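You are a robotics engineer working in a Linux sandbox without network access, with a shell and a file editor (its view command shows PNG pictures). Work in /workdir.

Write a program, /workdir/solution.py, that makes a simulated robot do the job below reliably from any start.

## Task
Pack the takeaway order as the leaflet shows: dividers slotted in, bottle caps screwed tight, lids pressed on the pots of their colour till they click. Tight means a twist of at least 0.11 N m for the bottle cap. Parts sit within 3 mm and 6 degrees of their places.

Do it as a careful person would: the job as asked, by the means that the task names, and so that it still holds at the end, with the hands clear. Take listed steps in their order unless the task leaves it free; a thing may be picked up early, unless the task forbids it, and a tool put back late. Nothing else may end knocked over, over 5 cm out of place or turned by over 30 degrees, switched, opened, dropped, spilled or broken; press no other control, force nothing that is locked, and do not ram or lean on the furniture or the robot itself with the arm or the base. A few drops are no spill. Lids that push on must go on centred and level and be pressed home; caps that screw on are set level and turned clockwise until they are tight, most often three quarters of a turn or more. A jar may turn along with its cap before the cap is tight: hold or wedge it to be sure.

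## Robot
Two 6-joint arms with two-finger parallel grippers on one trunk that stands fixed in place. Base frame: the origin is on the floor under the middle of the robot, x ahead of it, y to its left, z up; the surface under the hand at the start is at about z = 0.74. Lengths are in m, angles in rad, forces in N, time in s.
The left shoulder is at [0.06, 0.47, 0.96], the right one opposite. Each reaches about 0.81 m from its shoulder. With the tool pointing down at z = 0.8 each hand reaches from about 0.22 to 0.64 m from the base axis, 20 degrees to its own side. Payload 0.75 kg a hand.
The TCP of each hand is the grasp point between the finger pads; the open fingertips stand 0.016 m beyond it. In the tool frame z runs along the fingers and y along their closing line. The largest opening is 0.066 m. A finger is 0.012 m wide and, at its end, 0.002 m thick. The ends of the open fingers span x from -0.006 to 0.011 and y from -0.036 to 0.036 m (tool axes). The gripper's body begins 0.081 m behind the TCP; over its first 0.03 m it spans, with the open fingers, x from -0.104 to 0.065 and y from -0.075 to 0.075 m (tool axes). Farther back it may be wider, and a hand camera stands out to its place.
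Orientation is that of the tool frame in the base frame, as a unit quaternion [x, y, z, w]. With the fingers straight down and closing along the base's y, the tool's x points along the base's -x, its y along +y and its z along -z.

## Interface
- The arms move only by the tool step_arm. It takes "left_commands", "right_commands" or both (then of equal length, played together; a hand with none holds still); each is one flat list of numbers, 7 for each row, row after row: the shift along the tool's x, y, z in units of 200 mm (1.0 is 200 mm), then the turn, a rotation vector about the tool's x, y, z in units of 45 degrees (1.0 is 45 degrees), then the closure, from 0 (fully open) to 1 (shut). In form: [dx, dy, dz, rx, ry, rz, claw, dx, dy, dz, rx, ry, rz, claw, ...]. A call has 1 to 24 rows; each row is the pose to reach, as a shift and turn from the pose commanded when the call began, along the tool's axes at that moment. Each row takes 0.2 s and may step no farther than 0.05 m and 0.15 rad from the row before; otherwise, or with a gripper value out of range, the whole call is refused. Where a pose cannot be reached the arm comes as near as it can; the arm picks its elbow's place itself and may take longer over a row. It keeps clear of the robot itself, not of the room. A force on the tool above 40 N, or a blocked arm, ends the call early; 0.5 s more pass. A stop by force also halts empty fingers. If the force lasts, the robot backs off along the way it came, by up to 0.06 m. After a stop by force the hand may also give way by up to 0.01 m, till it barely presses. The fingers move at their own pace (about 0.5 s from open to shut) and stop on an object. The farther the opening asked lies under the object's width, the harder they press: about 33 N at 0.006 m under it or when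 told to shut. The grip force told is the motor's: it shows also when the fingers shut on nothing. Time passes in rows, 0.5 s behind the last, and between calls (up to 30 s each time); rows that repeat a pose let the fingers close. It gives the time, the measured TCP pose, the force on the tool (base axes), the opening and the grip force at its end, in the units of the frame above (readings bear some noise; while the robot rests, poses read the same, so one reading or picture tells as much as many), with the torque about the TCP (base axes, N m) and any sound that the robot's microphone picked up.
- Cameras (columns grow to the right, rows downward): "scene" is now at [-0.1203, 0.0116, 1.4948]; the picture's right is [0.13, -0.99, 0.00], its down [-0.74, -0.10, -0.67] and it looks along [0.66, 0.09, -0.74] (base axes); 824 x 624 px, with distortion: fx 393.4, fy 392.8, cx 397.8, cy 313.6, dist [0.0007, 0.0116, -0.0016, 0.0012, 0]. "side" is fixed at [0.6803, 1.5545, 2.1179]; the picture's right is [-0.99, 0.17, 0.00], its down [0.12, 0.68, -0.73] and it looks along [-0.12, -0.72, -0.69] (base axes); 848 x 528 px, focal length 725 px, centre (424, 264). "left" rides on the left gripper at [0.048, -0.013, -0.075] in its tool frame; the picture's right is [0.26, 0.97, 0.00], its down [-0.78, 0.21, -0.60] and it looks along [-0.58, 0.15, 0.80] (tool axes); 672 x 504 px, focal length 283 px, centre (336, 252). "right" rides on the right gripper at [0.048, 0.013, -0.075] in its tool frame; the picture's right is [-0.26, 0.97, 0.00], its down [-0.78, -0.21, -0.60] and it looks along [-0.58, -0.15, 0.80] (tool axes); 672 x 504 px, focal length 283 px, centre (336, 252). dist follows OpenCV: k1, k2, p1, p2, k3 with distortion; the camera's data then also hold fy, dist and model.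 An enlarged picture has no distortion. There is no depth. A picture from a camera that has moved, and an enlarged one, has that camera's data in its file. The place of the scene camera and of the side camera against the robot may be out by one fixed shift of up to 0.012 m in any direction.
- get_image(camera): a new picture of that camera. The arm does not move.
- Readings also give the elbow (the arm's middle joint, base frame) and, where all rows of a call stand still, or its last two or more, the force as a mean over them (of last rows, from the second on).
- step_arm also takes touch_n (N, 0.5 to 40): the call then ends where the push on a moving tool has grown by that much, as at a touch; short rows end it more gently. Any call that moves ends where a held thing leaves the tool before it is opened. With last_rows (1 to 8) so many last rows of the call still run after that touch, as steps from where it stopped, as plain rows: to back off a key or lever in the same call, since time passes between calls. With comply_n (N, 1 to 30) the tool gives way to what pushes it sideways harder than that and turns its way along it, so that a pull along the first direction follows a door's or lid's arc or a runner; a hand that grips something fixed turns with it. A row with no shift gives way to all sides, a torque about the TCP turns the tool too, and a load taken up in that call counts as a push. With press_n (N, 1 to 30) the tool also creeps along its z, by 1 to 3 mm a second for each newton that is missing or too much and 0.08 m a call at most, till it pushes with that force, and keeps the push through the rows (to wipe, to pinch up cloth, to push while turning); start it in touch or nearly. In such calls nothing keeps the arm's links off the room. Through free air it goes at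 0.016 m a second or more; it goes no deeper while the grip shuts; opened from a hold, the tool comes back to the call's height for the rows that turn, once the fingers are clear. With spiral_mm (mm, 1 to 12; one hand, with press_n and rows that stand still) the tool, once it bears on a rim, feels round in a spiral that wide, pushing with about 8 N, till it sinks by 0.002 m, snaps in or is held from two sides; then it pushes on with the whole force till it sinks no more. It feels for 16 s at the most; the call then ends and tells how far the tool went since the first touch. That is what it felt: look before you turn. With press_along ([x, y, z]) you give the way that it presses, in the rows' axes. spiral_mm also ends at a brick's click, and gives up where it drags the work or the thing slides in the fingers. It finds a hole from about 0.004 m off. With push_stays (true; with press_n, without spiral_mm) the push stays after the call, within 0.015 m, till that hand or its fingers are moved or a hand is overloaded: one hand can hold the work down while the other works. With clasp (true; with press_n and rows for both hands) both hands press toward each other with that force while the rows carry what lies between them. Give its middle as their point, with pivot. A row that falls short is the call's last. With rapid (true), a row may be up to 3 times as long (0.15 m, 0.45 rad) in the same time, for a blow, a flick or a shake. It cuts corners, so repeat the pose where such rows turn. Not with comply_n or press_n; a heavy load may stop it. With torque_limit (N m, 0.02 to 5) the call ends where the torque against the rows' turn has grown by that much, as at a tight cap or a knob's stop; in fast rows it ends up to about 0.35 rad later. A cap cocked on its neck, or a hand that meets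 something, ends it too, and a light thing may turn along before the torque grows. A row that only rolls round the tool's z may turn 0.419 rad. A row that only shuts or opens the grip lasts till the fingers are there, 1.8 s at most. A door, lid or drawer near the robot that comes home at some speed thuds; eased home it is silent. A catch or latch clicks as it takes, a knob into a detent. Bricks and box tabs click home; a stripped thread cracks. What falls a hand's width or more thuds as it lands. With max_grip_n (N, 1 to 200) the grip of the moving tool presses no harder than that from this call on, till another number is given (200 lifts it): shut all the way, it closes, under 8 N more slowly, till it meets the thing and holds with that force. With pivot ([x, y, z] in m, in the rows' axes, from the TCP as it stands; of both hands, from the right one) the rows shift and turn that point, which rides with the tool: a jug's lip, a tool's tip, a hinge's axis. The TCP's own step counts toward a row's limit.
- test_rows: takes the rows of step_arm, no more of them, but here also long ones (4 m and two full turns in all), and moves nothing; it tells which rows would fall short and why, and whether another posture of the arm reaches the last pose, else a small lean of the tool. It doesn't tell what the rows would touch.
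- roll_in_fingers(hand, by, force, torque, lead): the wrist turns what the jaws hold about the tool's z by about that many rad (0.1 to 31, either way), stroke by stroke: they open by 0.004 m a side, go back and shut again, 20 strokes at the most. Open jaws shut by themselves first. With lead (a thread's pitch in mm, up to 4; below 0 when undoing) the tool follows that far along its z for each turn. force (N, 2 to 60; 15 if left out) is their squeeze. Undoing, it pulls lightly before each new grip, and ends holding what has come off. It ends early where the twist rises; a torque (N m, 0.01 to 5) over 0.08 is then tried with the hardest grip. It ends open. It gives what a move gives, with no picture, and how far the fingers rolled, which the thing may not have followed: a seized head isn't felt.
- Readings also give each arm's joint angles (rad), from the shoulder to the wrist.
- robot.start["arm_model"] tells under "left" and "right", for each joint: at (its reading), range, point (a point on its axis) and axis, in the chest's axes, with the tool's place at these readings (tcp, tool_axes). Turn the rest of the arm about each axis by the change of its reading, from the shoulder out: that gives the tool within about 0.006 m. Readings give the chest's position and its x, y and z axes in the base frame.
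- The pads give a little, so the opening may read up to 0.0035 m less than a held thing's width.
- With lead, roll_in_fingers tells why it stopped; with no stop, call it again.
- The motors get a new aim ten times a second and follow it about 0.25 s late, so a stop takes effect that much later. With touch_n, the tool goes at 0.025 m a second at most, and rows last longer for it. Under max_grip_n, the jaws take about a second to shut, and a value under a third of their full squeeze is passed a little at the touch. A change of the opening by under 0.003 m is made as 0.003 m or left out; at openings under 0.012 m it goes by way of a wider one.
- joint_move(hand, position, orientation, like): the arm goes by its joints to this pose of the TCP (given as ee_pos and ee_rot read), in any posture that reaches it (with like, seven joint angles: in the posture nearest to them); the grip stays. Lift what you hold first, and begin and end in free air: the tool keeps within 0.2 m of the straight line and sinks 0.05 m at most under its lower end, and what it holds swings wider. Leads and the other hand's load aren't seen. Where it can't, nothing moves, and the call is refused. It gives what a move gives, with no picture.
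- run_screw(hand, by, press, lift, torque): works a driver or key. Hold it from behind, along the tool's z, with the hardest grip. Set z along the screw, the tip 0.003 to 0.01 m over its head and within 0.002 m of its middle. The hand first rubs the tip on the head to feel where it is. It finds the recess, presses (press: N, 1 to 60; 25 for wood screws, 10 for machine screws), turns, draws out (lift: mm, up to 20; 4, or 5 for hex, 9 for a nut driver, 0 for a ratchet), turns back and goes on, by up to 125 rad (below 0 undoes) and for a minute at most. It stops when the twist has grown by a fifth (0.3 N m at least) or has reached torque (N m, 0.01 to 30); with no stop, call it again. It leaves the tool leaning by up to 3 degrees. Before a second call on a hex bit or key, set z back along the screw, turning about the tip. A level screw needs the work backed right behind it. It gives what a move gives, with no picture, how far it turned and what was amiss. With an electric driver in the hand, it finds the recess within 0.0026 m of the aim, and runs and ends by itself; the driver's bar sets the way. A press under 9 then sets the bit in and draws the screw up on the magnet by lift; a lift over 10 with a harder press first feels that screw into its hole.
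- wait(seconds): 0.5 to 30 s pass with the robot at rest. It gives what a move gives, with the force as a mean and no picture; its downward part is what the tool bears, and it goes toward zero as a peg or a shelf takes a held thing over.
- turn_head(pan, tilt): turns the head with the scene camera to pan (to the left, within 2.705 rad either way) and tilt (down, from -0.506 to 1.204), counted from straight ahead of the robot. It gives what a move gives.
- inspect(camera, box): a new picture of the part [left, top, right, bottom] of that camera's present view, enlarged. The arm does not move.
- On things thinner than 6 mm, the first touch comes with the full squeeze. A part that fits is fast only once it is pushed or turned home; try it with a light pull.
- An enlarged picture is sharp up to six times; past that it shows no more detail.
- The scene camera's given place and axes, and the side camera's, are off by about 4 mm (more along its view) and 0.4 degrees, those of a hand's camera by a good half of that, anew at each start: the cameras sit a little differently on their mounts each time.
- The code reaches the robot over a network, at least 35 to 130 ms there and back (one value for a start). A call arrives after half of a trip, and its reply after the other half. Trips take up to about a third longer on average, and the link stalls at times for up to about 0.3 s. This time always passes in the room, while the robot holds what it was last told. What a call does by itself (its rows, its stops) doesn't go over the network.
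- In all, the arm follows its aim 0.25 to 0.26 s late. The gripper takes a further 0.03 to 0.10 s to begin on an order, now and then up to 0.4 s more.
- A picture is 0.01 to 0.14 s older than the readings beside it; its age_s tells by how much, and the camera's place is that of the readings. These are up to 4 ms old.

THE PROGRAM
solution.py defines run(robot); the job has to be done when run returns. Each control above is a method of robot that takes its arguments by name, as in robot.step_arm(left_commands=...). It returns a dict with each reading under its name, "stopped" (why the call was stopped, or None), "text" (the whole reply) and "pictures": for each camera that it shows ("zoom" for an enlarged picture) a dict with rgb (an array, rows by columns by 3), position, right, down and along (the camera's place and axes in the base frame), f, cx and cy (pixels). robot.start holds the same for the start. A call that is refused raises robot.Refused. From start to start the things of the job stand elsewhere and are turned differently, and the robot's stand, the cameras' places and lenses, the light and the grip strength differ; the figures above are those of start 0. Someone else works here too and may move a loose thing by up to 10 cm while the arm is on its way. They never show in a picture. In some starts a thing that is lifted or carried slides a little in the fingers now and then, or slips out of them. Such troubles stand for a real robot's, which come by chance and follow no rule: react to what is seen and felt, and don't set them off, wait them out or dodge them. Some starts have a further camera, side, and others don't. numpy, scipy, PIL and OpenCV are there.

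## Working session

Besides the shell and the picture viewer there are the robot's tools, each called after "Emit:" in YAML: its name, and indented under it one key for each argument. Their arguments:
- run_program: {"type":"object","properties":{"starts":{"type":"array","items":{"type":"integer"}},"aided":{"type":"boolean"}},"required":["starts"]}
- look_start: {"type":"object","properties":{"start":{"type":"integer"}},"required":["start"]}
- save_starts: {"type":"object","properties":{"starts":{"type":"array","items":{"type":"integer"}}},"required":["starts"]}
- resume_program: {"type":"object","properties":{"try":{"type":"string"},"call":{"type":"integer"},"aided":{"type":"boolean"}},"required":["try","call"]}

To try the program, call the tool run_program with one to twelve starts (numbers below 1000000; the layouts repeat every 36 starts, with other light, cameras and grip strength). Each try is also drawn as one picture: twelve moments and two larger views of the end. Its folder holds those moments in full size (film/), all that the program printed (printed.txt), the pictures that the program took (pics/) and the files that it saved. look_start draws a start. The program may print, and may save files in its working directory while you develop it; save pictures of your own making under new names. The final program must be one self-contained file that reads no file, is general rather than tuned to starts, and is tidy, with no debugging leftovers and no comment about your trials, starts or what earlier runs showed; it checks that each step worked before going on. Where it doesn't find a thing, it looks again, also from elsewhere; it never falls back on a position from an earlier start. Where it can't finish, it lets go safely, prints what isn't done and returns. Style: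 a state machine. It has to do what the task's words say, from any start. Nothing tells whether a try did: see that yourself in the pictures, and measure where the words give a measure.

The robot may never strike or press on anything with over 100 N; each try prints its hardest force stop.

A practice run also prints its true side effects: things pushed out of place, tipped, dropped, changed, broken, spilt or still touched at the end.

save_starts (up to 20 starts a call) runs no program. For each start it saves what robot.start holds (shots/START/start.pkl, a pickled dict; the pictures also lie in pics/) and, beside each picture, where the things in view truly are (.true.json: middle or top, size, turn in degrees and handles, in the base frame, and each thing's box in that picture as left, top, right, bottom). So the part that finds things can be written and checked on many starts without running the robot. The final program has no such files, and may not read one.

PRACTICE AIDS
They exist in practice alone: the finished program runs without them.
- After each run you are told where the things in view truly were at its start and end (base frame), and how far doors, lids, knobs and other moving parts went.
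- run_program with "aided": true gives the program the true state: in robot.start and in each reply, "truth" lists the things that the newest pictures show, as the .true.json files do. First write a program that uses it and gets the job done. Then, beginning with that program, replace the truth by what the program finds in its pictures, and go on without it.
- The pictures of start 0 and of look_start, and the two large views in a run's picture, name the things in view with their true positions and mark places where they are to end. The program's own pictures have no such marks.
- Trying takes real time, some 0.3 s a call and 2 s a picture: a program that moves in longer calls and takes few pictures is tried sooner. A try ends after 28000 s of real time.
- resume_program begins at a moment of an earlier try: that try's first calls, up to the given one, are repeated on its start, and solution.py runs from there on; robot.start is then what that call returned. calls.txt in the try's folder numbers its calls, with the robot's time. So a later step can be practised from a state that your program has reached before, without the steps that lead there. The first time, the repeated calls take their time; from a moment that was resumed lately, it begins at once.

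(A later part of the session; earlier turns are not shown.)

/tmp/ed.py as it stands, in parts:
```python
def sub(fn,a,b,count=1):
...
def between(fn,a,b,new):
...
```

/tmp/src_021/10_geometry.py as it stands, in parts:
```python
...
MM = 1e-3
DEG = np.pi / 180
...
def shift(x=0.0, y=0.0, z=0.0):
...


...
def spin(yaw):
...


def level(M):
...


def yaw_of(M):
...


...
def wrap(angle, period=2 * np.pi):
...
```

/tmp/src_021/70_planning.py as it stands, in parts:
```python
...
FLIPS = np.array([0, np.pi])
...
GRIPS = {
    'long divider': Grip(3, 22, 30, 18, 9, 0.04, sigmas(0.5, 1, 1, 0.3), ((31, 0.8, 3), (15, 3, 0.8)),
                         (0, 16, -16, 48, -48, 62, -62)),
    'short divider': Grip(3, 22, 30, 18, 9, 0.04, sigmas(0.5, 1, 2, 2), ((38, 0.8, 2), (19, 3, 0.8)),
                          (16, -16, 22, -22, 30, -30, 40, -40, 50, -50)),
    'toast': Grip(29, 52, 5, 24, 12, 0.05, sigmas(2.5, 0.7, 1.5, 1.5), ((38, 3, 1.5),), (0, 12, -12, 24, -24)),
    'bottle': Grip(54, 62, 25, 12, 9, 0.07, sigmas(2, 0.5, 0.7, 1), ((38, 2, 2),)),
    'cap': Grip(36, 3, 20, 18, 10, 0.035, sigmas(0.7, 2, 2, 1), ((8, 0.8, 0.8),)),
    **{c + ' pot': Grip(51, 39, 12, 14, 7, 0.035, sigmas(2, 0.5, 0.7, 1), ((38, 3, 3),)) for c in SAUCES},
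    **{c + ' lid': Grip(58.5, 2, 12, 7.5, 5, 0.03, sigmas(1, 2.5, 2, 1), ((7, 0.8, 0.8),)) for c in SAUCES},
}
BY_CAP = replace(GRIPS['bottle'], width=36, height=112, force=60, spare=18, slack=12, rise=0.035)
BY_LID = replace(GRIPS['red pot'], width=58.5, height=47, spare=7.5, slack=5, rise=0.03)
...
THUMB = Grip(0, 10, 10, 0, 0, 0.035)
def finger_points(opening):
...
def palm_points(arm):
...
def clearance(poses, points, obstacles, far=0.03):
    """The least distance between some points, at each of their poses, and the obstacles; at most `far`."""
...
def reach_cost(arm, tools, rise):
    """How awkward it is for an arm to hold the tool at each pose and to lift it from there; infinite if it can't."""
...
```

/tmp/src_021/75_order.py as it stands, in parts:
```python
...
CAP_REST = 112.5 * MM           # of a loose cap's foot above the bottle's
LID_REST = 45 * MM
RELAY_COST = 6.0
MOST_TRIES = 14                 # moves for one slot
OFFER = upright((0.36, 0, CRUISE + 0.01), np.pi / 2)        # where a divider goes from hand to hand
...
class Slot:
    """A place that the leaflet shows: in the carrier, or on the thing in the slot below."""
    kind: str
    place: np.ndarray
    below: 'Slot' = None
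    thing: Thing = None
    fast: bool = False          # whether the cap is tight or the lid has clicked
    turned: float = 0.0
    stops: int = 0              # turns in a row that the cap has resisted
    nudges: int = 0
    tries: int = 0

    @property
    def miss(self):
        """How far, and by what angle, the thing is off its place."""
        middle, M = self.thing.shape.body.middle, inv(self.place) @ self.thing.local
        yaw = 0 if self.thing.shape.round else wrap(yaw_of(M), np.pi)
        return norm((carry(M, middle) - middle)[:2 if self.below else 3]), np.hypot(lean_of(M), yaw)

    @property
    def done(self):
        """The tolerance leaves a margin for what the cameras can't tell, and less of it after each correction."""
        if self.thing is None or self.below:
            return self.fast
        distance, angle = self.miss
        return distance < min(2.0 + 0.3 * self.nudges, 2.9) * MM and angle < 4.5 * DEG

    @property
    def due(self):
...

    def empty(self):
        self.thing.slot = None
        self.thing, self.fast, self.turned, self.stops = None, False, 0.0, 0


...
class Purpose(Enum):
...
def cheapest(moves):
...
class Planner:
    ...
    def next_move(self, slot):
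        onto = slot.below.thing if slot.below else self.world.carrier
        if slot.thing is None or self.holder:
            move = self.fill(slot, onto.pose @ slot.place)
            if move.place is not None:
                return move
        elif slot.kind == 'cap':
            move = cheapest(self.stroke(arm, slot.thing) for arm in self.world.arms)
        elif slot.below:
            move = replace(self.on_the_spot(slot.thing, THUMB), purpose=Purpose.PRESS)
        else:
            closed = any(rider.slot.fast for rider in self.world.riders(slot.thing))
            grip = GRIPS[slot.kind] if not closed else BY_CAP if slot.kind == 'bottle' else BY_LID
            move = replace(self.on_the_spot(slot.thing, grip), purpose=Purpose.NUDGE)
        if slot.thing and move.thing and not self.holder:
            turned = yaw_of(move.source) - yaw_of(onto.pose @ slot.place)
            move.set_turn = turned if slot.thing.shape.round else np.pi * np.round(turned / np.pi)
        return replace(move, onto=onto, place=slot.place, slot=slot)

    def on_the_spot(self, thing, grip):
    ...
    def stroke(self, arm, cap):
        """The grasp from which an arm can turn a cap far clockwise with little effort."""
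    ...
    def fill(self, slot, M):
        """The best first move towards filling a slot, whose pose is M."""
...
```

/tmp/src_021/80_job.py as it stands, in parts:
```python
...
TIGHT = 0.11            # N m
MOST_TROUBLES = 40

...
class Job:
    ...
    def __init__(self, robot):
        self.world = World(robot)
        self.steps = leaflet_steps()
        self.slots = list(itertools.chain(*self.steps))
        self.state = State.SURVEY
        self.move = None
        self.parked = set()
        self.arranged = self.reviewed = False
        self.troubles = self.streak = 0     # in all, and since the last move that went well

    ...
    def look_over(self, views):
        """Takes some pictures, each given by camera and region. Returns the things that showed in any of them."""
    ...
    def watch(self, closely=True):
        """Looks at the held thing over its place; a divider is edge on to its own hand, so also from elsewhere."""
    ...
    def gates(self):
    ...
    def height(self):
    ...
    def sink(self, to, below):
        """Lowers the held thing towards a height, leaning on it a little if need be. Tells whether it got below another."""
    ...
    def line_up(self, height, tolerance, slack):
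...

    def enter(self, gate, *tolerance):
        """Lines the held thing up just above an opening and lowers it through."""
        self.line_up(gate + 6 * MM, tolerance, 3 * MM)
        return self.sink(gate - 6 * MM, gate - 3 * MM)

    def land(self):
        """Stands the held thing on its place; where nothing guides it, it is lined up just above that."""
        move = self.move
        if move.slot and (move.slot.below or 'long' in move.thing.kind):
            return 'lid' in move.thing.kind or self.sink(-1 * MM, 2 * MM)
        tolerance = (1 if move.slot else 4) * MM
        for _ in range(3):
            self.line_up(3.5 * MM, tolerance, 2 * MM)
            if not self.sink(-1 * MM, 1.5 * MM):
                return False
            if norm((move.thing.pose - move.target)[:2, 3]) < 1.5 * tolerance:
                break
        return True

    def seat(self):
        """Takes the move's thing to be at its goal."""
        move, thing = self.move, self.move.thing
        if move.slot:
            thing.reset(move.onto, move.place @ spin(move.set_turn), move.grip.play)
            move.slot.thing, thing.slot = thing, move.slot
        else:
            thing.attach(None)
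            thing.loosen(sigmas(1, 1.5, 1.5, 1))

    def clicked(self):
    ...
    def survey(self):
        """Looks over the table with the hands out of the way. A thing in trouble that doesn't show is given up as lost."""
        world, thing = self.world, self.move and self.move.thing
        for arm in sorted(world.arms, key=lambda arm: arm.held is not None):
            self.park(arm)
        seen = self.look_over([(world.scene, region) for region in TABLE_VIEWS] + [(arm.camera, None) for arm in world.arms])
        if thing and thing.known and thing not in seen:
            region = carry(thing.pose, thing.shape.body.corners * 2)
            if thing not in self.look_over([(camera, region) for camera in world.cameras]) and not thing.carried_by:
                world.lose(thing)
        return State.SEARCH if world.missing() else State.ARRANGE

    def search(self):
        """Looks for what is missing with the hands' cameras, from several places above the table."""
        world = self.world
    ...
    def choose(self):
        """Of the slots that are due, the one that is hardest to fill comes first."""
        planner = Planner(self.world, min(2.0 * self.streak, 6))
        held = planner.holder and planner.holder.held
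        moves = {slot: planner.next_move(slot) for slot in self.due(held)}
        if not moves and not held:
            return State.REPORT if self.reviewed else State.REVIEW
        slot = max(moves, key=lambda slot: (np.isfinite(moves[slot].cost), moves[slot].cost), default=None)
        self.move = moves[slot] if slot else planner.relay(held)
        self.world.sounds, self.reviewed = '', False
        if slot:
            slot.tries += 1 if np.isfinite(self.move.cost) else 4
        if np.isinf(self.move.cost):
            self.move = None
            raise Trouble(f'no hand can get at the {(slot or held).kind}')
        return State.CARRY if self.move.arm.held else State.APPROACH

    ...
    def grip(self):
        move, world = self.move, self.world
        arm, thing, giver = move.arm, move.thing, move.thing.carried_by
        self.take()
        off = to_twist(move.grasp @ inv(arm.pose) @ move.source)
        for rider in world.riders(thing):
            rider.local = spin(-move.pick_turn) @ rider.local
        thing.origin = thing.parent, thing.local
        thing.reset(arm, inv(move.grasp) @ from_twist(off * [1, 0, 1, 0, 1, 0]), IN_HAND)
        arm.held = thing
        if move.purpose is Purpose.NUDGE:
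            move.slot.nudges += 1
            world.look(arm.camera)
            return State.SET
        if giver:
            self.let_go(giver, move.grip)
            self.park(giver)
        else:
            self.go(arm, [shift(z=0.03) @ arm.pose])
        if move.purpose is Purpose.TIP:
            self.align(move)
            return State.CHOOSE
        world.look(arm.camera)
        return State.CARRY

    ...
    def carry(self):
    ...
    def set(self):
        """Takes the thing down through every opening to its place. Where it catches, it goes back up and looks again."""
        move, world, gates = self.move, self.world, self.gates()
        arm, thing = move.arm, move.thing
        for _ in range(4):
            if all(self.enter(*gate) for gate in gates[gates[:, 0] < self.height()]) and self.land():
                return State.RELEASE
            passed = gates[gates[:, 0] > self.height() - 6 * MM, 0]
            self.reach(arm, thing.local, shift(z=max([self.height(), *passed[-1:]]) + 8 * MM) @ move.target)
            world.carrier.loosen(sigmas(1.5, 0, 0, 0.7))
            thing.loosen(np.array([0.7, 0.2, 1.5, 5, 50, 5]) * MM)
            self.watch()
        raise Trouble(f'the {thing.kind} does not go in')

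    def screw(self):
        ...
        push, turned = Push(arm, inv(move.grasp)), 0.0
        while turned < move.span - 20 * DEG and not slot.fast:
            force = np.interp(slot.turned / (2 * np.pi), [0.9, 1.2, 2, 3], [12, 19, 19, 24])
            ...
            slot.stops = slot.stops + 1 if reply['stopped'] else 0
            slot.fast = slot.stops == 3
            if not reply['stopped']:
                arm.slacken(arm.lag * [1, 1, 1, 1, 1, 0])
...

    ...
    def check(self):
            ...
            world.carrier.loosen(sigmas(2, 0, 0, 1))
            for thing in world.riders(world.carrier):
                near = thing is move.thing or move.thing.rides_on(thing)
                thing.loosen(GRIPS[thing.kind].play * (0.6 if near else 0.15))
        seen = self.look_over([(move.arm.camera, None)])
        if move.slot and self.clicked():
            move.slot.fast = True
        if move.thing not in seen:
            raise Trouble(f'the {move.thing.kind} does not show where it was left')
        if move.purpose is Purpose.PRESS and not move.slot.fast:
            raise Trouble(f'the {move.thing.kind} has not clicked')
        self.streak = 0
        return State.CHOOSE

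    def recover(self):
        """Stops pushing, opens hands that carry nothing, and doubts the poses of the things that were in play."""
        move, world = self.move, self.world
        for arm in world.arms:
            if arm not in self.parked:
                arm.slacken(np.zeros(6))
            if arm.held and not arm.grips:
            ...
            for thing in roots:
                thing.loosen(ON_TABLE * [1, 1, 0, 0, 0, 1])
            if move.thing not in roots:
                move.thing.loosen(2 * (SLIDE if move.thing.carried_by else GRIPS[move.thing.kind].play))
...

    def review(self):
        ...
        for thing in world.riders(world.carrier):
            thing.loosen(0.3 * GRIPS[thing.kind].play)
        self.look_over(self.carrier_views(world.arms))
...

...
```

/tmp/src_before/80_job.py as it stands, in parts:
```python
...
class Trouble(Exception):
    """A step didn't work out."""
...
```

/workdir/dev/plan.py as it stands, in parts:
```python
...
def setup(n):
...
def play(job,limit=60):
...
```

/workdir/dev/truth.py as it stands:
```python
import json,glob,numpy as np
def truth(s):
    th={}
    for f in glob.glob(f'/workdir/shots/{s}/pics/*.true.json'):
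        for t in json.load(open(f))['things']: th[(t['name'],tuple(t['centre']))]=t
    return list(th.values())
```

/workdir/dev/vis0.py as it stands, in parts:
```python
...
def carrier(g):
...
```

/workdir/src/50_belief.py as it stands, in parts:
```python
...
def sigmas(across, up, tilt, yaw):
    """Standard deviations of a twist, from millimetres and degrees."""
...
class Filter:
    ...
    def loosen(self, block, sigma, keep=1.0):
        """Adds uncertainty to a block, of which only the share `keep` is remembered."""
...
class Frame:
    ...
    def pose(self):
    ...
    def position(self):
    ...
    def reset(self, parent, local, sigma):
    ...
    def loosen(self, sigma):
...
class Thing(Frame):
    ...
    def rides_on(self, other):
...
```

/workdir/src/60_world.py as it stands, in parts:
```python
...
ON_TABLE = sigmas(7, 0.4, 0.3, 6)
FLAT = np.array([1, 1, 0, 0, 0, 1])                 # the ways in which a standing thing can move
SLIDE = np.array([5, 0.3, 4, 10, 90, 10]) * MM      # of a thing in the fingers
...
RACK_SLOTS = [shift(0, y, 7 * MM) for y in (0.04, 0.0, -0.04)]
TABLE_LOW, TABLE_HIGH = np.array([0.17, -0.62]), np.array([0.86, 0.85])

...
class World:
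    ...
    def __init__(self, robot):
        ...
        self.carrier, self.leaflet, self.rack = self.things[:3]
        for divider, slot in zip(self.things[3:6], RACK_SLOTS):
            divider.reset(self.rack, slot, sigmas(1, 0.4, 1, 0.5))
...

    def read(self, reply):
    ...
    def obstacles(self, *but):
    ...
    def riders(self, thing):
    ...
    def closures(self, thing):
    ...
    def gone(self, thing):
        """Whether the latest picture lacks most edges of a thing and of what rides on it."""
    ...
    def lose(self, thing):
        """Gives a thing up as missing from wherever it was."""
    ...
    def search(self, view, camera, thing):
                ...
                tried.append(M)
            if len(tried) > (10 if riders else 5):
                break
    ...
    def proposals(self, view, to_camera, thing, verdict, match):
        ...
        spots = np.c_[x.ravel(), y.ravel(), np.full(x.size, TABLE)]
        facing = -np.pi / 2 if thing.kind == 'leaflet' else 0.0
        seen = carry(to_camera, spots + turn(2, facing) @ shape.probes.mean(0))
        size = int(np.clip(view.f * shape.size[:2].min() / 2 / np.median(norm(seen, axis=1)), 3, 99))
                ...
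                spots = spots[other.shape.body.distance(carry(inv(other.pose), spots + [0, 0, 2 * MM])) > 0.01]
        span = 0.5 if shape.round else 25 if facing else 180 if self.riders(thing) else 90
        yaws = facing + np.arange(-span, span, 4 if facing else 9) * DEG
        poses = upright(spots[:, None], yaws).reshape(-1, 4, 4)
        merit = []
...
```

```bash
cd /workdir && python3 - <<'E'
exec(open('/tmp/ed.py').read())
W='src/60_world.py'; J='src/80_job.py'; O='src/75_order.py'; P='src/70_planning.py'
sub(W,"""        facing = -np.pi / 2 if thing.kind == 'leaflet' else 0.0
""","""        facing = yaw_of(thing.pose)
""")
sub(W,"""        span = 0.5 if shape.round else 25 if facing else 180 if self.riders(thing) else 90
        yaws = facing + np.arange(-span, span, 4 if facing else 9) * DEG
""","""        yaws = facing + np.arange(*YAWS.get(thing.kind, (1,) if shape.round else (-90, 90, 9))) * DEG
""")
sub(W,"""TABLE_LOW, TABLE_HIGH =""","""YAWS = {'leaflet': (-24, 25, 4), 'rack': (-180, 180, 9)}        # at which these are looked for, in degrees
TABLE_LOW, TABLE_HIGH =""")
sub(W,"""        for divider, slot in zip(""","""        self.leaflet.local = spin(-np.pi / 2)
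        for divider, slot in zip(""")
sub(W,"if len(tried) > (10 if riders else 5):","if len(tried) > (10 if thing is self.rack else 5):")

# closures sit centred
sub(P,"sigmas(0.7, 2, 2, 1), ((8, 0.8, 0.8),))","sigmas(0.4, 2, 2, 1), ((8, 0.8, 0.8),))")
sub(P,"sigmas(1, 2.5, 2, 1), ((7, 0.8, 0.8),))","sigmas(0.4, 2.5, 2, 1), ((7, 0.8, 0.8),))")

sub(O,"return distance < min(2.0 + 0.3 * self.nudges, 2.9) * MM and angle < 4.5 * DEG","return distance < min(1.8 + 0.25 * self.nudges, 2.8) * MM and angle < 4.5 * DEG")
sub(O,"""    stops: int = 0              # turns in a row that the cap has resisted
""","""    stops: int = 0              # turns in a row that the cap has resisted, or presses that the lid has
""")
sub(O,"""    @property
    def due(self):""","""    @property
    def askew(self):
        \"\"\"Whether a loose cap or lid has to be set on again.\"\"\"
        distance, angle = self.miss
        high = (self.thing.local - self.place)[2, 3] > 4 * MM
        return self.turned < np.pi and (distance > 2.5 * MM or angle > 6 * DEG or high or self.stops > 1)

    @property
    def due(self):""")
sub(O,"""    def empty(self):""","""    def fasten(self):
        \"\"\"From now on the cap or lid is one with the thing below, which therefore stands right under it.\"\"\"
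        closure, vessel = self.thing, self.below.thing
        vessel.local = vessel.local @ shift(*closure.local[:2, 3])
        vessel.loosen(sigmas(1, 0, 0, 0))
        closure.reset(vessel, shift(z=CAP_SEAT if self.kind == 'cap' else LID_REST), np.zeros(6))
        self.fast = True

    def empty(self):""")
sub(O,"""LID_REST = 45 * MM
""","""CAP_SEAT = 108 * MM             # and of a tight one's
LID_REST = 45 * MM
""")
sub(O,"""        elif slot.kind == 'cap':
            move = cheapest(self.stroke(arm, slot.thing) for arm in self.world.arms)
        elif slot.below:
            move = replace(self.on_the_spot(slot.thing, THUMB), purpose=Purpose.PRESS)
        else:
            closed = any(rider.slot.fast for rider in self.world.riders(slot.thing))
            grip = GRIPS[slot.kind] if not closed else BY_CAP if slot.kind == 'bottle' else BY_LID
            move = replace(self.on_the_spot(slot.thing, grip), purpose=Purpose.NUDGE)
""","""        elif slot.below is None or slot.askew:
            closed = self.world.closures(slot.thing)
            grip = GRIPS[slot.kind] if not closed else BY_CAP if slot.kind == 'bottle' else BY_LID
            move = replace(self.on_the_spot(slot.thing, grip), purpose=Purpose.NUDGE)
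        elif slot.kind == 'cap':
            move = cheapest(self.stroke(arm, slot.thing) for arm in self.world.arms)
        else:
            move = replace(self.on_the_spot(slot.thing, THUMB), purpose=Purpose.PRESS)
""")
E
sed -n '/def grip(self)/,/def align/p' src/80_job.py | head -5
```

```text
    def grip(self):
        move, world = self.move, self.world
        arm, thing, giver = move.arm, move.thing, move.thing.carried_by
        self.take()
        off = to_twist(move.grasp @ inv(arm.pose) @ move.source)
```

```bash
cd /workdir && python3 - <<'E'
exec(open('/tmp/ed.py').read())
W='src/60_world.py'; J='src/80_job.py'; O='src/75_order.py'; P='src/70_planning.py'
sub(O,"""            move = replace(self.on_the_spot(slot.thing, grip), purpose=Purpose.NUDGE)
""","""            move = replace(self.on_the_spot(slot.thing, grip), purpose=Purpose.BRING if slot.below else Purpose.NUDGE)
""")
sub(O,"MOST_TRIES = 14 ","MOST_TRIES = 20 ")
between(J,"    def enter(self, gate","    def seat(self):","""    def enter(self, gate, *tolerance):
        \"\"\"Lines the held thing up just above an opening and lowers it through; where it catches, once more from there.\"\"\"
        self.line_up(gate + 6 * MM, tolerance, 3 * MM)
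        if self.sink(gate - 6 * MM, gate - 3 * MM):
            return True
        self.line_up(self.height(), tolerance, 3 * MM)
        return self.sink(gate - 6 * MM, gate - 3 * MM)

    def land(self):
        \"\"\"Takes the held thing down to its place. What nothing guides is lined up once more as it all but touches.\"\"\"
        move, kind = self.move, self.move.thing.kind
        if move.slot and (move.slot.below or kind == 'long divider'):
            return 'lid' in kind or self.sink(-1 * MM, 2 * MM)
        self.line_up(4 * MM, 2.5 * MM, 2 * MM)
        if kind == 'short divider' or not move.slot:
            return self.sink(-1 * MM, 1.5 * MM)
        if not self.sink(1.2 * MM, 2.5 * MM):
            return False
        self.line_up(self.height(), 0.6 * MM, 2 * MM)
        return True

    def rewatch(self):
        \"\"\"A thing that has caught may have shifted in the fingers, and the carrier on the table.\"\"\"
        self.world.carrier.loosen(sigmas(1.5, 0, 0, 0.7))
        self.move.thing.loosen(0.5 * SLIDE)
        self.watch()

""")
sub(J,"""            passed = gates[gates[:, 0] > self.height() - 6 * MM, 0]
""","""            self.rewatch()
            passed = gates[gates[:, 0] > self.height() - 6 * MM, 0]
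""")
sub(J,"""            world.carrier.loosen(sigmas(1.5, 0, 0, 0.7))
            thing.loosen(np.array([0.7, 0.2, 1.5, 5, 50, 5]) * MM)
            self.watch()
        raise""","""            self.rewatch()
        raise""")
sub(J,"""        move, world, gates = self.move, self.world, self.gates()
""","""        move, gates = self.move, self.gates()
""")
sub(J,"""            move.slot.thing, thing.slot = thing, move.slot
""","""            move.slot.fill(thing)
""")
sub(O,"""    def fasten(self):""","""    def fill(self, thing):
        self.thing, thing.slot, self.turned, self.stops = thing, self, 0.0, 0

    def fasten(self):""")
sub(O,"self.thing, self.fast, self.turned, self.stops = None, False, 0.0, 0","self.thing, self.fast = None, False")
sub(J,"""        if thing and thing.known and thing not in seen:
            region = carry(thing.pose, thing.shape.body.corners * 2)
            if thing not in self.look_over([(camera, region) for camera in world.cameras]) and not thing.carried_by:
                world.lose(thing)
""","""        if thing and thing.known and thing not in seen:
            region, absent = carry(thing.pose, thing.shape.body.corners * 2), False
            for camera in world.cameras:
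                seen |= self.look_over([(camera, region)])
                absent |= world.gone(thing)
            if absent and thing not in seen and not thing.carried_by:
                world.lose(thing)
""")
sub(J,"self.world.sounds, self.reviewed = '', False","self.reviewed = False")
sub(J,"slot.tries += 1 if np.isfinite(self.move.cost) else 4","slot.tries += 1 if np.isfinite(self.move.cost) else 5")
sub(J,"""        arm.held = thing
        if move.purpose is Purpose.NUDGE:""","""        arm.held, world.sounds = thing, ''
        if move.purpose is Purpose.NUDGE:""")
sub(J,"while turned < move.span - 20 * DEG and not slot.fast:","while turned < move.span - 20 * DEG and slot.stops < STOPS:")
sub(J,"""            slot.fast = slot.stops == 3
""","")
sub(J,"""MOST_TROUBLES = 40""","""STOPS = 3               # times in a row that a tight cap has to resist that twist
MOST_TROUBLES = 40""")
sub(J,"""        if move.slot and self.clicked():
            move.slot.fast = True
        if move.thing not in seen:
            raise Trouble(f'the {move.thing.kind} does not show where it was left')
        if move.purpose is Purpose.PRESS and not move.slot.fast:
            raise Trouble(f'the {move.thing.kind} has not clicked')
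""","""        if move.thing not in seen:
            raise Trouble(f'the {move.thing.kind} does not show where it was left')
        if move.purpose is Purpose.SCREW and move.slot.stops == STOPS:
            move.slot.stops -= 1
            if move.thing.local[2, 3] > (CAP_REST + CAP_SEAT) / 2:
                raise Trouble('the cap resists before it is down')
            move.slot.fasten()
        elif move.slot and self.clicked():
            move.slot.fasten()
        elif move.purpose is Purpose.PRESS:
            move.slot.stops += 1
            raise Trouble(f'the {move.thing.kind} has not clicked')
""")
sub(J,"""            for thing in world.riders(world.carrier):
                near = thing is move.thing or move.thing.rides_on(thing)
                thing.loosen(GRIPS[thing.kind].play * (0.6 if near else 0.15))
""","""            for thing in world.riders(world.carrier):
                near = thing is move.thing or move.thing.rides_on(thing)
                thing.loosen(GRIPS[thing.kind].play * (0.6 if near else 0.15) * (not thing.fast))
""")
sub(J,"thing.loosen(0.3 * GRIPS[thing.kind].play)","thing.loosen(0.5 * GRIPS[thing.kind].play * (not thing.fast))")
sub(J,"thing.loosen(ON_TABLE * [1, 1, 0, 0, 0, 1])","thing.loosen(ON_TABLE * FLAT)")
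sub(J,"            if move.thing not in roots:","            if move.thing not in roots and not move.thing.fast:")
E
cat > /tmp/dbg12.py <<'E'
import sys; sys.argv=['x']
exec(open('/workdir/dev/plan.py').read())
job=setup(12); print(play(job,3)); w=job.world
for t in w.things: print(t.kind,(t.position*1e3).round(),round(yaw_of(t.pose)/DEG),bool(t.slot))
E
python3 /tmp/dbg12.py
```

```text
['sh:r18@36OFFER50', 'sh:l3@29H-30']
carrier [437.  11. 740.] -143 False
leaflet [601. 134. 740.] -90 False
rack [ 243. -289.  740.] -101 False
long divider [437.  11. 743.] 37 True
short divider [ 205. -276.  747.] -100 False
short divider [463.  31. 743.] -53 True
bottle [400. 304. 740.] 0 False
bottle [216. 405. 740.] 0 False
bottle [489. 393. 740.] 0 False
red pot [ 468. -400.  740.] 0 False
yellow pot [ 650. -180.  740.] 0 False
green pot [ 371. -447.  740.] 0 False
red lid [ 531. -199.  740.] 0 False
yellow lid [ 493. -309.  740.] 0 False
green lid [370. 120. 740.] 0 False
toast [319. 535. 740.] -29 False
toast [261. 324. 740.] -9 False
cap [244. -71. 740.] 0 False
cap [394. 217. 740.] 0 False
cap [288. 243. 740.] 0 False
```

```bash
cd /workdir && export OMP_NUM_THREADS=1 OPENBLAS_NUM_THREADS=1; python3 dev/plan.py 12 6 & python3 - <<'E'
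import sys; sys.argv=['x']
exec(open('/workdir/dev/plan.py').read())
job=setup(12); print(play(job,3)); w=job.world
t=w.things[4]; g=GRIPS[t.kind]; a=w.arms[1]
tools=level(t.pose)@spin(FLIPS)[None]@g.grasps[:,None]; T=tools.reshape(-1,4,4)
rc=reach_cost(a,T,g.rise); ob=w.obstacles(t)
f=clearance(T,finger_points(.021),ob); p=clearance(T,palm_points(a),ob); pp=clearance(T,palm_points(a),ob[:1])
lean,tilt,off=(v.ravel() for v in np.meshgrid(g.leans,g.tilts,g.offsets))
for k in np.argsort(-np.where(np.isfinite(rc),np.minimum(p-.004,f),-1))[:12]: print(lean[k//2],off[k//2],k%2,rc[k].round(1),(f[k]/MM).round(1),(p[k]/MM).round(1),(pp[k]/MM).round(1))
E
wait
```

```text
['sh:r18@36OFFER50', 'sh:l3@29H-30']
-29 50 1 0.0 1.6 5.0 5.0
-22 50 1 0.0 0.3 13.2 13.2
-29 40 1 0.0 -0.2 5.0 5.0
-15 50 1 0.0 -0.9 20.3 20.3
-22 40 1 0.0 -1.4 13.2 13.2
-29 30 1 0.0 -1.9 5.0 5.0
-8 50 1 0.0 -2.1 26.1 26.1
-15 40 1 0.0 -2.6 20.3 20.3
-22 30 1 0.0 -3.1 13.2 13.2
-29 22 1 0.0 -3.3 5.0 5.0
0 50 1 0.0 -3.5 21.5 21.5
-8 40 1 0.0 -3.9 25.3 25.3
12 14s sh:r18@36OFFER50 sh:l3@29H-30 [no hand can get at the short divider] [no hand can get at the short divider] [no hand can get at the short divider] [no hand can get at the short divider] grd:l10@15R P:r12@29
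6 13s to:l6R [no hand can get at the green lid] [no hand can get at the green lid] [no hand can get at the green lid] [no hand can get at the green lid]
```

```bash
cd /workdir && python3 - <<'E'
import sys; sys.argv=['x']
exec(open('/workdir/dev/plan.py').read())
R={}
for n in range(18):
    w=setup(n).world; T=[t for t in w.things if 'div' not in t.kind]
    gaps=[]
    for t in T:
        if t.kind=='leaflet': continue
        gaps.append(clearance(t.pose[None],t.shape.skin,[(o.shape.body,o.pose) for o in T if o is not t],.1)[0])
        R.setdefault(t.kind.split()[-1],[]).append([*t.position[:2],min(norm(t.position[:2]-a.base.position[:2]) for a in w.arms)])
    f=lambda t:'%4.0f %4.0f %4.0f'%(*t.position[:2]/MM,wrap(yaw_of(t.pose),np.pi)/DEG)
    print(n,'carrier',f(w.carrier),' rack',f(w.rack),' leaflet',f(w.leaflet),' gaps',(np.sort(gaps)[[0,2,4]]/MM).round(),'carrier gap %.0f'%(gaps[0]/MM))
for k,v in R.items(): print(k,(np.min(v,0)/MM).round(),(np.max(v,0)/MM).round())
E
```

```text
0 carrier  432   64  -88  rack  276 -237   90  leaflet  687  187   89  gaps [31. 32. 35.] carrier gap 32
1 carrier  436  111   68  rack  417 -258  -81  leaflet  733    4   87  gaps [15. 38. 42.] carrier gap 15
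2 carrier  395   96  -28  rack  275 -213  -89  leaflet  663  126  -89  gaps [17. 32. 40.] carrier gap 24
3 carrier  498   28  -90  rack  294 -183   82  leaflet  639   75  -86  gaps [26. 37. 42.] carrier gap 26
4 carrier  499  131  -83  rack  343 -174   84  leaflet  706  153  -88  gaps [20. 24. 35.] carrier gap 20
5 carrier  368  169   15  rack  274 -215   83  leaflet  639  102  -89  gaps [25. 28. 38.] carrier gap 42
6 carrier  433   -6  -86  rack  291 -287  -88  leaflet  665   40  -88  gaps [22. 29. 30.] carrier gap 29
7 carrier  437   35  -90  rack  272 -293   90  leaflet  679   -2   83  gaps [24. 31. 53.] carrier gap 24
8 carrier  484   68   15  rack  425 -166  -71  leaflet  769  -11   78  gaps [26. 30. 36.] carrier gap 31
9 carrier  456  255    3  rack  302  -98   90  leaflet  642  208  -90  gaps [27. 32. 36.] carrier gap 44
10 carrier  426  134   86  rack  269 -180   85  leaflet  680  204   88  gaps [39. 40. 42.] carrier gap 42
11 carrier  396  -10   89  rack  299 -303  -87  leaflet  670 -149  -82  gaps [-3. 27. 33.] carrier gap 41
12 carrier  437   11   37  rack  243 -289   79  leaflet  601  134   90  gaps [13. 32. 40.] carrier gap 13
13 carrier  433  106  -90  rack  302 -230  -82  leaflet  636    3  -86  gaps [29. 30. 38.] carrier gap 29
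14 carrier  425  167  -90  rack  275  -81   84  leaflet  221 -641   90  gaps [20. 30. 34.] carrier gap 20
15 carrier  476  -64   -1  rack  352 -289   84  leaflet  702   50  -89  gaps [30. 31. 35.] carrier gap 46
16 carrier  483  124  -89  rack  284 -150   87  leaflet  857  -92   87  gaps [24. 31. 32.] carrier gap 24
17 carrier  412   74   74  rack  325 -272  -84  leaflet  727   48  -89  gaps [28. 48. 57.] carrier gap 73
carrier [368. -64. 431.] [499. 255. 622.]
rack [ 243. -303.  258.] [425. -81. 475.]
bottle [216.  77. 169.] [728. 643. 684.]
pot [ 306. -450.  289.] [761. 130. 709.]
lid [ 258. -447.  305.] [672. 131. 693.]
toast [261. -49. 217.] [780. 594. 727.]
cap [235. -84. 175.] [643. 707. 605.]
```

```bash
cd /workdir; wc -l src/*.py dev/*.py; ls runs | tail -5
```

```text
   150 src/10_geometry.py
   148 src/20_shapes.py
   301 src/30_vision.py
    75 src/40_kinematics.py
   131 src/50_belief.py
   201 src/55_arm.py
   280 src/60_world.py
   168 src/70_planning.py
   260 src/75_order.py
   521 src/80_job.py
    48 dev/base.py
    10 dev/calls.py
   100 dev/harness.py
    10 dev/joints.py
    26 dev/kin0.py
    87 dev/lib.py
    10 dev/mont.py
    67 dev/plan.py
    21 dev/rec.py
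     9 dev/refind.py
    17 dev/relook.py
     5 dev/resume.py
     4 dev/show.py
    12 dev/slides.py
    15 dev/stats.py
     6 dev/truth.py
    78 dev/vis0.py
    31 dev/x_cal.py
    43 dev/x_cap.py
    44 dev/x_lid.py
    19 dev/x_prof.py
     2 dev/x_run.py
    30 dev/x_sink.py
    20 dev/x_step.py
    13 dev/x_survey.py
  2962 total
021_start0
021_start1
021_start13
021_start7
021_start9
```

```bash
cd /workdir; cat src/70_planning.py
```

```text
# ---------------------------------------------------------------------------------------------------- planning

PAD = np.array([3.6, 0, 14]) * MM       # middle of the fingertips' pads, in the tool's frame
FINGER_POINTS = np.concatenate([skin(FINGERTIP, 5 * MM), skin(KNUCKLE, 12 * MM)])
PALM_POINTS = np.concatenate([skin(part, 18 * MM) for part in PALM])
HEADINGS = np.arange(48) * np.pi / 24
FLIPS = np.array([0, np.pi])
CRUISE = TABLE + 0.13                   # above the tallest loose thing


@dataclass(eq=False)
class Grip:
    """How a kind of thing is held. Lengths are in millimetres."""
    width: float
    height: float               # of the fingertips above its foot
    force: float
    spare: float                # by how much the fingers are wider as they come
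    slack: float                # and as they leave
    rise: float                 # from where they hold it to where they are clear of it, in metres
    play: np.ndarray = None     # standard deviations of its pose in its place
    gates: tuple = ()           # heights over its place at which it enters something, with tolerances along x and y
    offsets: tuple = (0,)       # places along its length
    leans: tuple = (0, 8, -8, 15, -15, 22, -22, 29, -29, 36, -36, 43, 50, 57)     # degrees, along its length
    tilts: tuple = (0,)         # degrees, across it

    def __post_init__(self):
        lean, tilt, offset = (v.ravel() for v in np.meshgrid(self.leans, self.tilts, self.offsets))
        R = turn(0, tilt * DEG) @ pointing(0 * lean, lean * DEG)
        pads = np.c_[offset, 0 * offset, self.height + 2 * np.cos(lean * DEG) + 5 * np.abs(np.sin(lean * DEG))] * MM
        self.grasps = pose(R, pads - R @ PAD)       # the tool in the thing's frame
        self.awkward = (lean / 22) ** 2 + (tilt / 10) ** 2 + (offset / 30) ** 2

    def only(self, grasp):
        grip = replace(self)
        grip.grasps, grip.awkward = grasp[None], np.zeros(1)
        return grip


GRIPS = {
    'long divider': Grip(3, 22, 30, 18, 9, 0.04, sigmas(0.5, 1, 1, 0.3), ((31, 0.8, 3), (15, 3, 0.8)),
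                         (0, 16, -16, 48, -48, 62, -62)),
    'short divider': Grip(3, 22, 30, 18, 9, 0.04, sigmas(0.5, 1, 2, 2), ((38, 0.8, 2), (19, 3, 0.8)),
                          (16, -16, 22, -22, 30, -30, 40, -40, 50, -50)),
    'toast': Grip(29, 52, 5, 24, 12, 0.05, sigmas(2.5, 0.7, 1.5, 1.5), ((38, 3, 1.5),), (0, 12, -12, 24, -24)),
    'bottle': Grip(54, 62, 25, 12, 9, 0.07, sigmas(2, 0.5, 0.7, 1), ((38, 2, 2),)),
    'cap': Grip(36, 3, 20, 18, 10, 0.035, sigmas(0.4, 2, 2, 1), ((8, 0.8, 0.8),)),
    **{c + ' pot': Grip(51, 39, 12, 14, 7, 0.035, sigmas(2, 0.5, 0.7, 1), ((38, 3, 3),)) for c in SAUCES},
    **{c + ' lid': Grip(58.5, 2, 12, 7.5, 5, 0.03, sigmas(0.4, 2.5, 2, 1), ((7, 0.8, 0.8),)) for c in SAUCES},
}
BY_CAP = replace(GRIPS['bottle'], width=36, height=112, force=60, spare=18, slack=12, rise=0.035)
BY_LID = replace(GRIPS['red pot'], width=58.5, height=47, spare=7.5, slack=5, rise=0.03)
TIPPING = replace(GRIPS['toast'], spare=37, leans=(0, 12, -12, 24, -24), offsets=(0, 16, -16),
                  tilts=(12, -12, 18, -18, 24, -24, 30, -30, 36, -36, 42, -42))
TWIST = Grip(36, 4.5, 60, 18, 14, 0.035)
THUMB = Grip(0, 10, 10, 0, 0, 0.035)


def finger_points(opening):
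    half = FINGER_POINTS + [0, opening / 2, 0]
    return np.concatenate([half, half * [1, -1, 1]])


def palm_points(arm):
    return np.concatenate([PALM_POINTS, carry(arm.camera.local, skin(LENS_HOUSING, 11 * MM))])


def clearance(poses, points, obstacles, far=0.03):
    """The least distance between some points, at each of their poses, and the obstacles; at most `far`."""
    least = np.full(len(poses), far)
    middle = (points.min(0) + points.max(0)) / 2
    centres, radius = carry(poses, middle), norm(points - middle, axis=1).max()
    for body, M in obstacles:
        near = body.distance(carry(inv(M), centres), radius + far) < radius + far
        if near.any():
            distances = body.distance(carry(inv(M) @ poses[near], points), far)
            least[near] = np.minimum(least[near], distances.min(1))
    return least


def reach_cost(arm, tools, rise):
    """How awkward it is for an arm to hold the tool at each pose and to lift it from there; infinite if it can't."""
    q = arm.joints_for(tools)
    fine = arm.reaches(tools, 0.07) & arm.reaches(shift(z=rise) @ tools, 0.03)
    return np.where(fine, (np.maximum(1.0 - q[..., 2], 0) / 0.25) ** 2 + (q[..., 5] / 2.2) ** 2, np.inf)


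def stance_cost(arm, tools, opening, obstacles, target, rise):
    """Like reach_cost, with what a narrow space around the hand adds. The fingers may come near the target."""
    cost = reach_cost(arm, tools, rise)
    fine = np.isfinite(cost)
    if fine.any():
        poses, palm, fingers = tools[fine], palm_points(arm), finger_points(opening)
        upper = np.concatenate([palm, fingers[fingers[:, 2] < -0.03]])
        room = np.min([clearance(poses, fingers, obstacles, 0.012),
                       clearance(poses, palm, obstacles + [target], 0.016) - 4 * MM,
                       carry(poses, upper)[..., 2].min(1) - TABLE - 4 * MM], 0)
        cost[fine] += np.where(room > 1 * MM, (np.maximum(9 * MM - room, 0) / (2.5 * MM)) ** 2, np.inf)
    return cost


def stances(arm, thing, grip, M, opening, obstacles, rise):
    """The cost of each grasp of a thing that stands at M, for each way in which it may be turned."""
    tools = M @ spin(turns_of(thing))[None] @ grip.grasps[:, None]
    cost = stance_cost(arm, tools.reshape(-1, 4, 4), opening * MM, obstacles, (thing.shape.body, M), rise)
    return cost.reshape(len(grip.grasps), -1)


def turns_of(thing):
    return HEADINGS if thing.shape.round else FLIPS


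def sweep(arm, a, b, count):
    """Poses from a to b, swung round the shoulder, that tip nothing which is upright at both ends."""
    centre, ends = arm.base.position, []
    for tool in (a, b):
        x, y, z = carry(tool, [0, 0, -HAND]) - centre
        bearing = np.arctan2(y, x)
        ends.append([bearing, np.hypot(x, y), z, bearing + wrap(heading_of(tool) - bearing)])
    t = np.linspace(0, 1, count)[:, None]
    bearing, radius, z, heading = ((1 - t) * ends[0] + t * ends[1]).T
    first, last = (turn(2, -end[3]) @ tool[:3, :3] for end, tool in zip(ends, (a, b)))
    R = turn(2, heading) @ first @ Rotation.from_rotvec(t * Rotation.from_matrix(first.T @ last).as_rotvec()).as_matrix()
    wrist = centre + np.c_[radius * np.cos(bearing), radius * np.sin(bearing), z]
    return pose(R, wrist + HAND * R[..., 2])


def within_reach(arm, tools):
    """The poses, each drawn level towards the shoulder as far as the arm's length asks."""
    wrists = carry(tools, [0, 0, -HAND]) - arm.base.position
    share = np.sqrt(np.maximum(REACH ** 2 - wrists[:, 2] ** 2, 0)) / norm(wrists[:, :2], axis=1)
    return pose(p=wrists * [1, 1, 0] * np.minimum(share - 1, 0)[:, None]) @ tools


def find_path(arm, goal, load, obstacles):
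    """A way across everything, from above the tool to above a goal. None if there is none."""
    start = arm.pose
    points = np.concatenate([finger_points(arm.opening)[::2], palm_points(arm), load])
    count = 3 + int(max(norm((goal - start)[:3, 3]) / 0.015, np.abs(arm.joints_for(goal) - arm.reading).max() / 0.06))
    across = sweep(arm, start, goal, count)
    inwards = arm.base.position - across[:, :3, 3]
    inwards = inwards * [1, 1, 0] / norm(inwards[:, :2], axis=1)[:, None]
    along = np.linspace(0, 1, count)
    hump = np.clip(4 * np.minimum(along, 1 - along), 0, 1)
    away = np.min([norm((across - end)[:, :2, 3], axis=1) for end in (start, goal)], 0) > 0.07
    for margin, retreat in itertools.product((0.025, 0.015, 0.008, 0.004), (0.0, 0.04, 0.09, 0.16)):
        base = pose(p=retreat * hump[:, None] * inwards) @ across
        heights, floor = base[:, 2, 3], np.where(away, CRUISE, TABLE + margin)
        heights = heights + np.maximum(floor - carry(base, points)[..., 2].min(1), 0)
        for _ in range(30):
            path = within_reach(arm, shift(z=arch(heights) - base[:, 2, 3]) @ base)
            low = (clearance(path, points, obstacles) < margin) | (arm.joints_for(path)[:, 4] < JOINT_LOW[4] + 0.03)
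            if not low.any():
                break
            heights = np.where(low, path[:, 2, 3] + 0.01, heights)
        if not low.any() and arm.reaches(path).all():
            return path
    return None


def arch(heights):
    """The lowest curve above the heights that never sags, held level for a little longer round each peak."""
    padded = np.pad(heights, 1, 'edge')
    heights = np.max([padded[:-2], padded[1:-1], padded[2:]], 0)
    i, j, k = np.meshgrid(*[np.arange(len(heights))] * 3, indexing='ij', sparse=True)
    chords = heights[i] + (heights[j] - heights[i]) * (k - i) / np.maximum(j - i, 1)
    return np.where((i <= k) & (k <= j), chords, -np.inf).max((0, 1))
```

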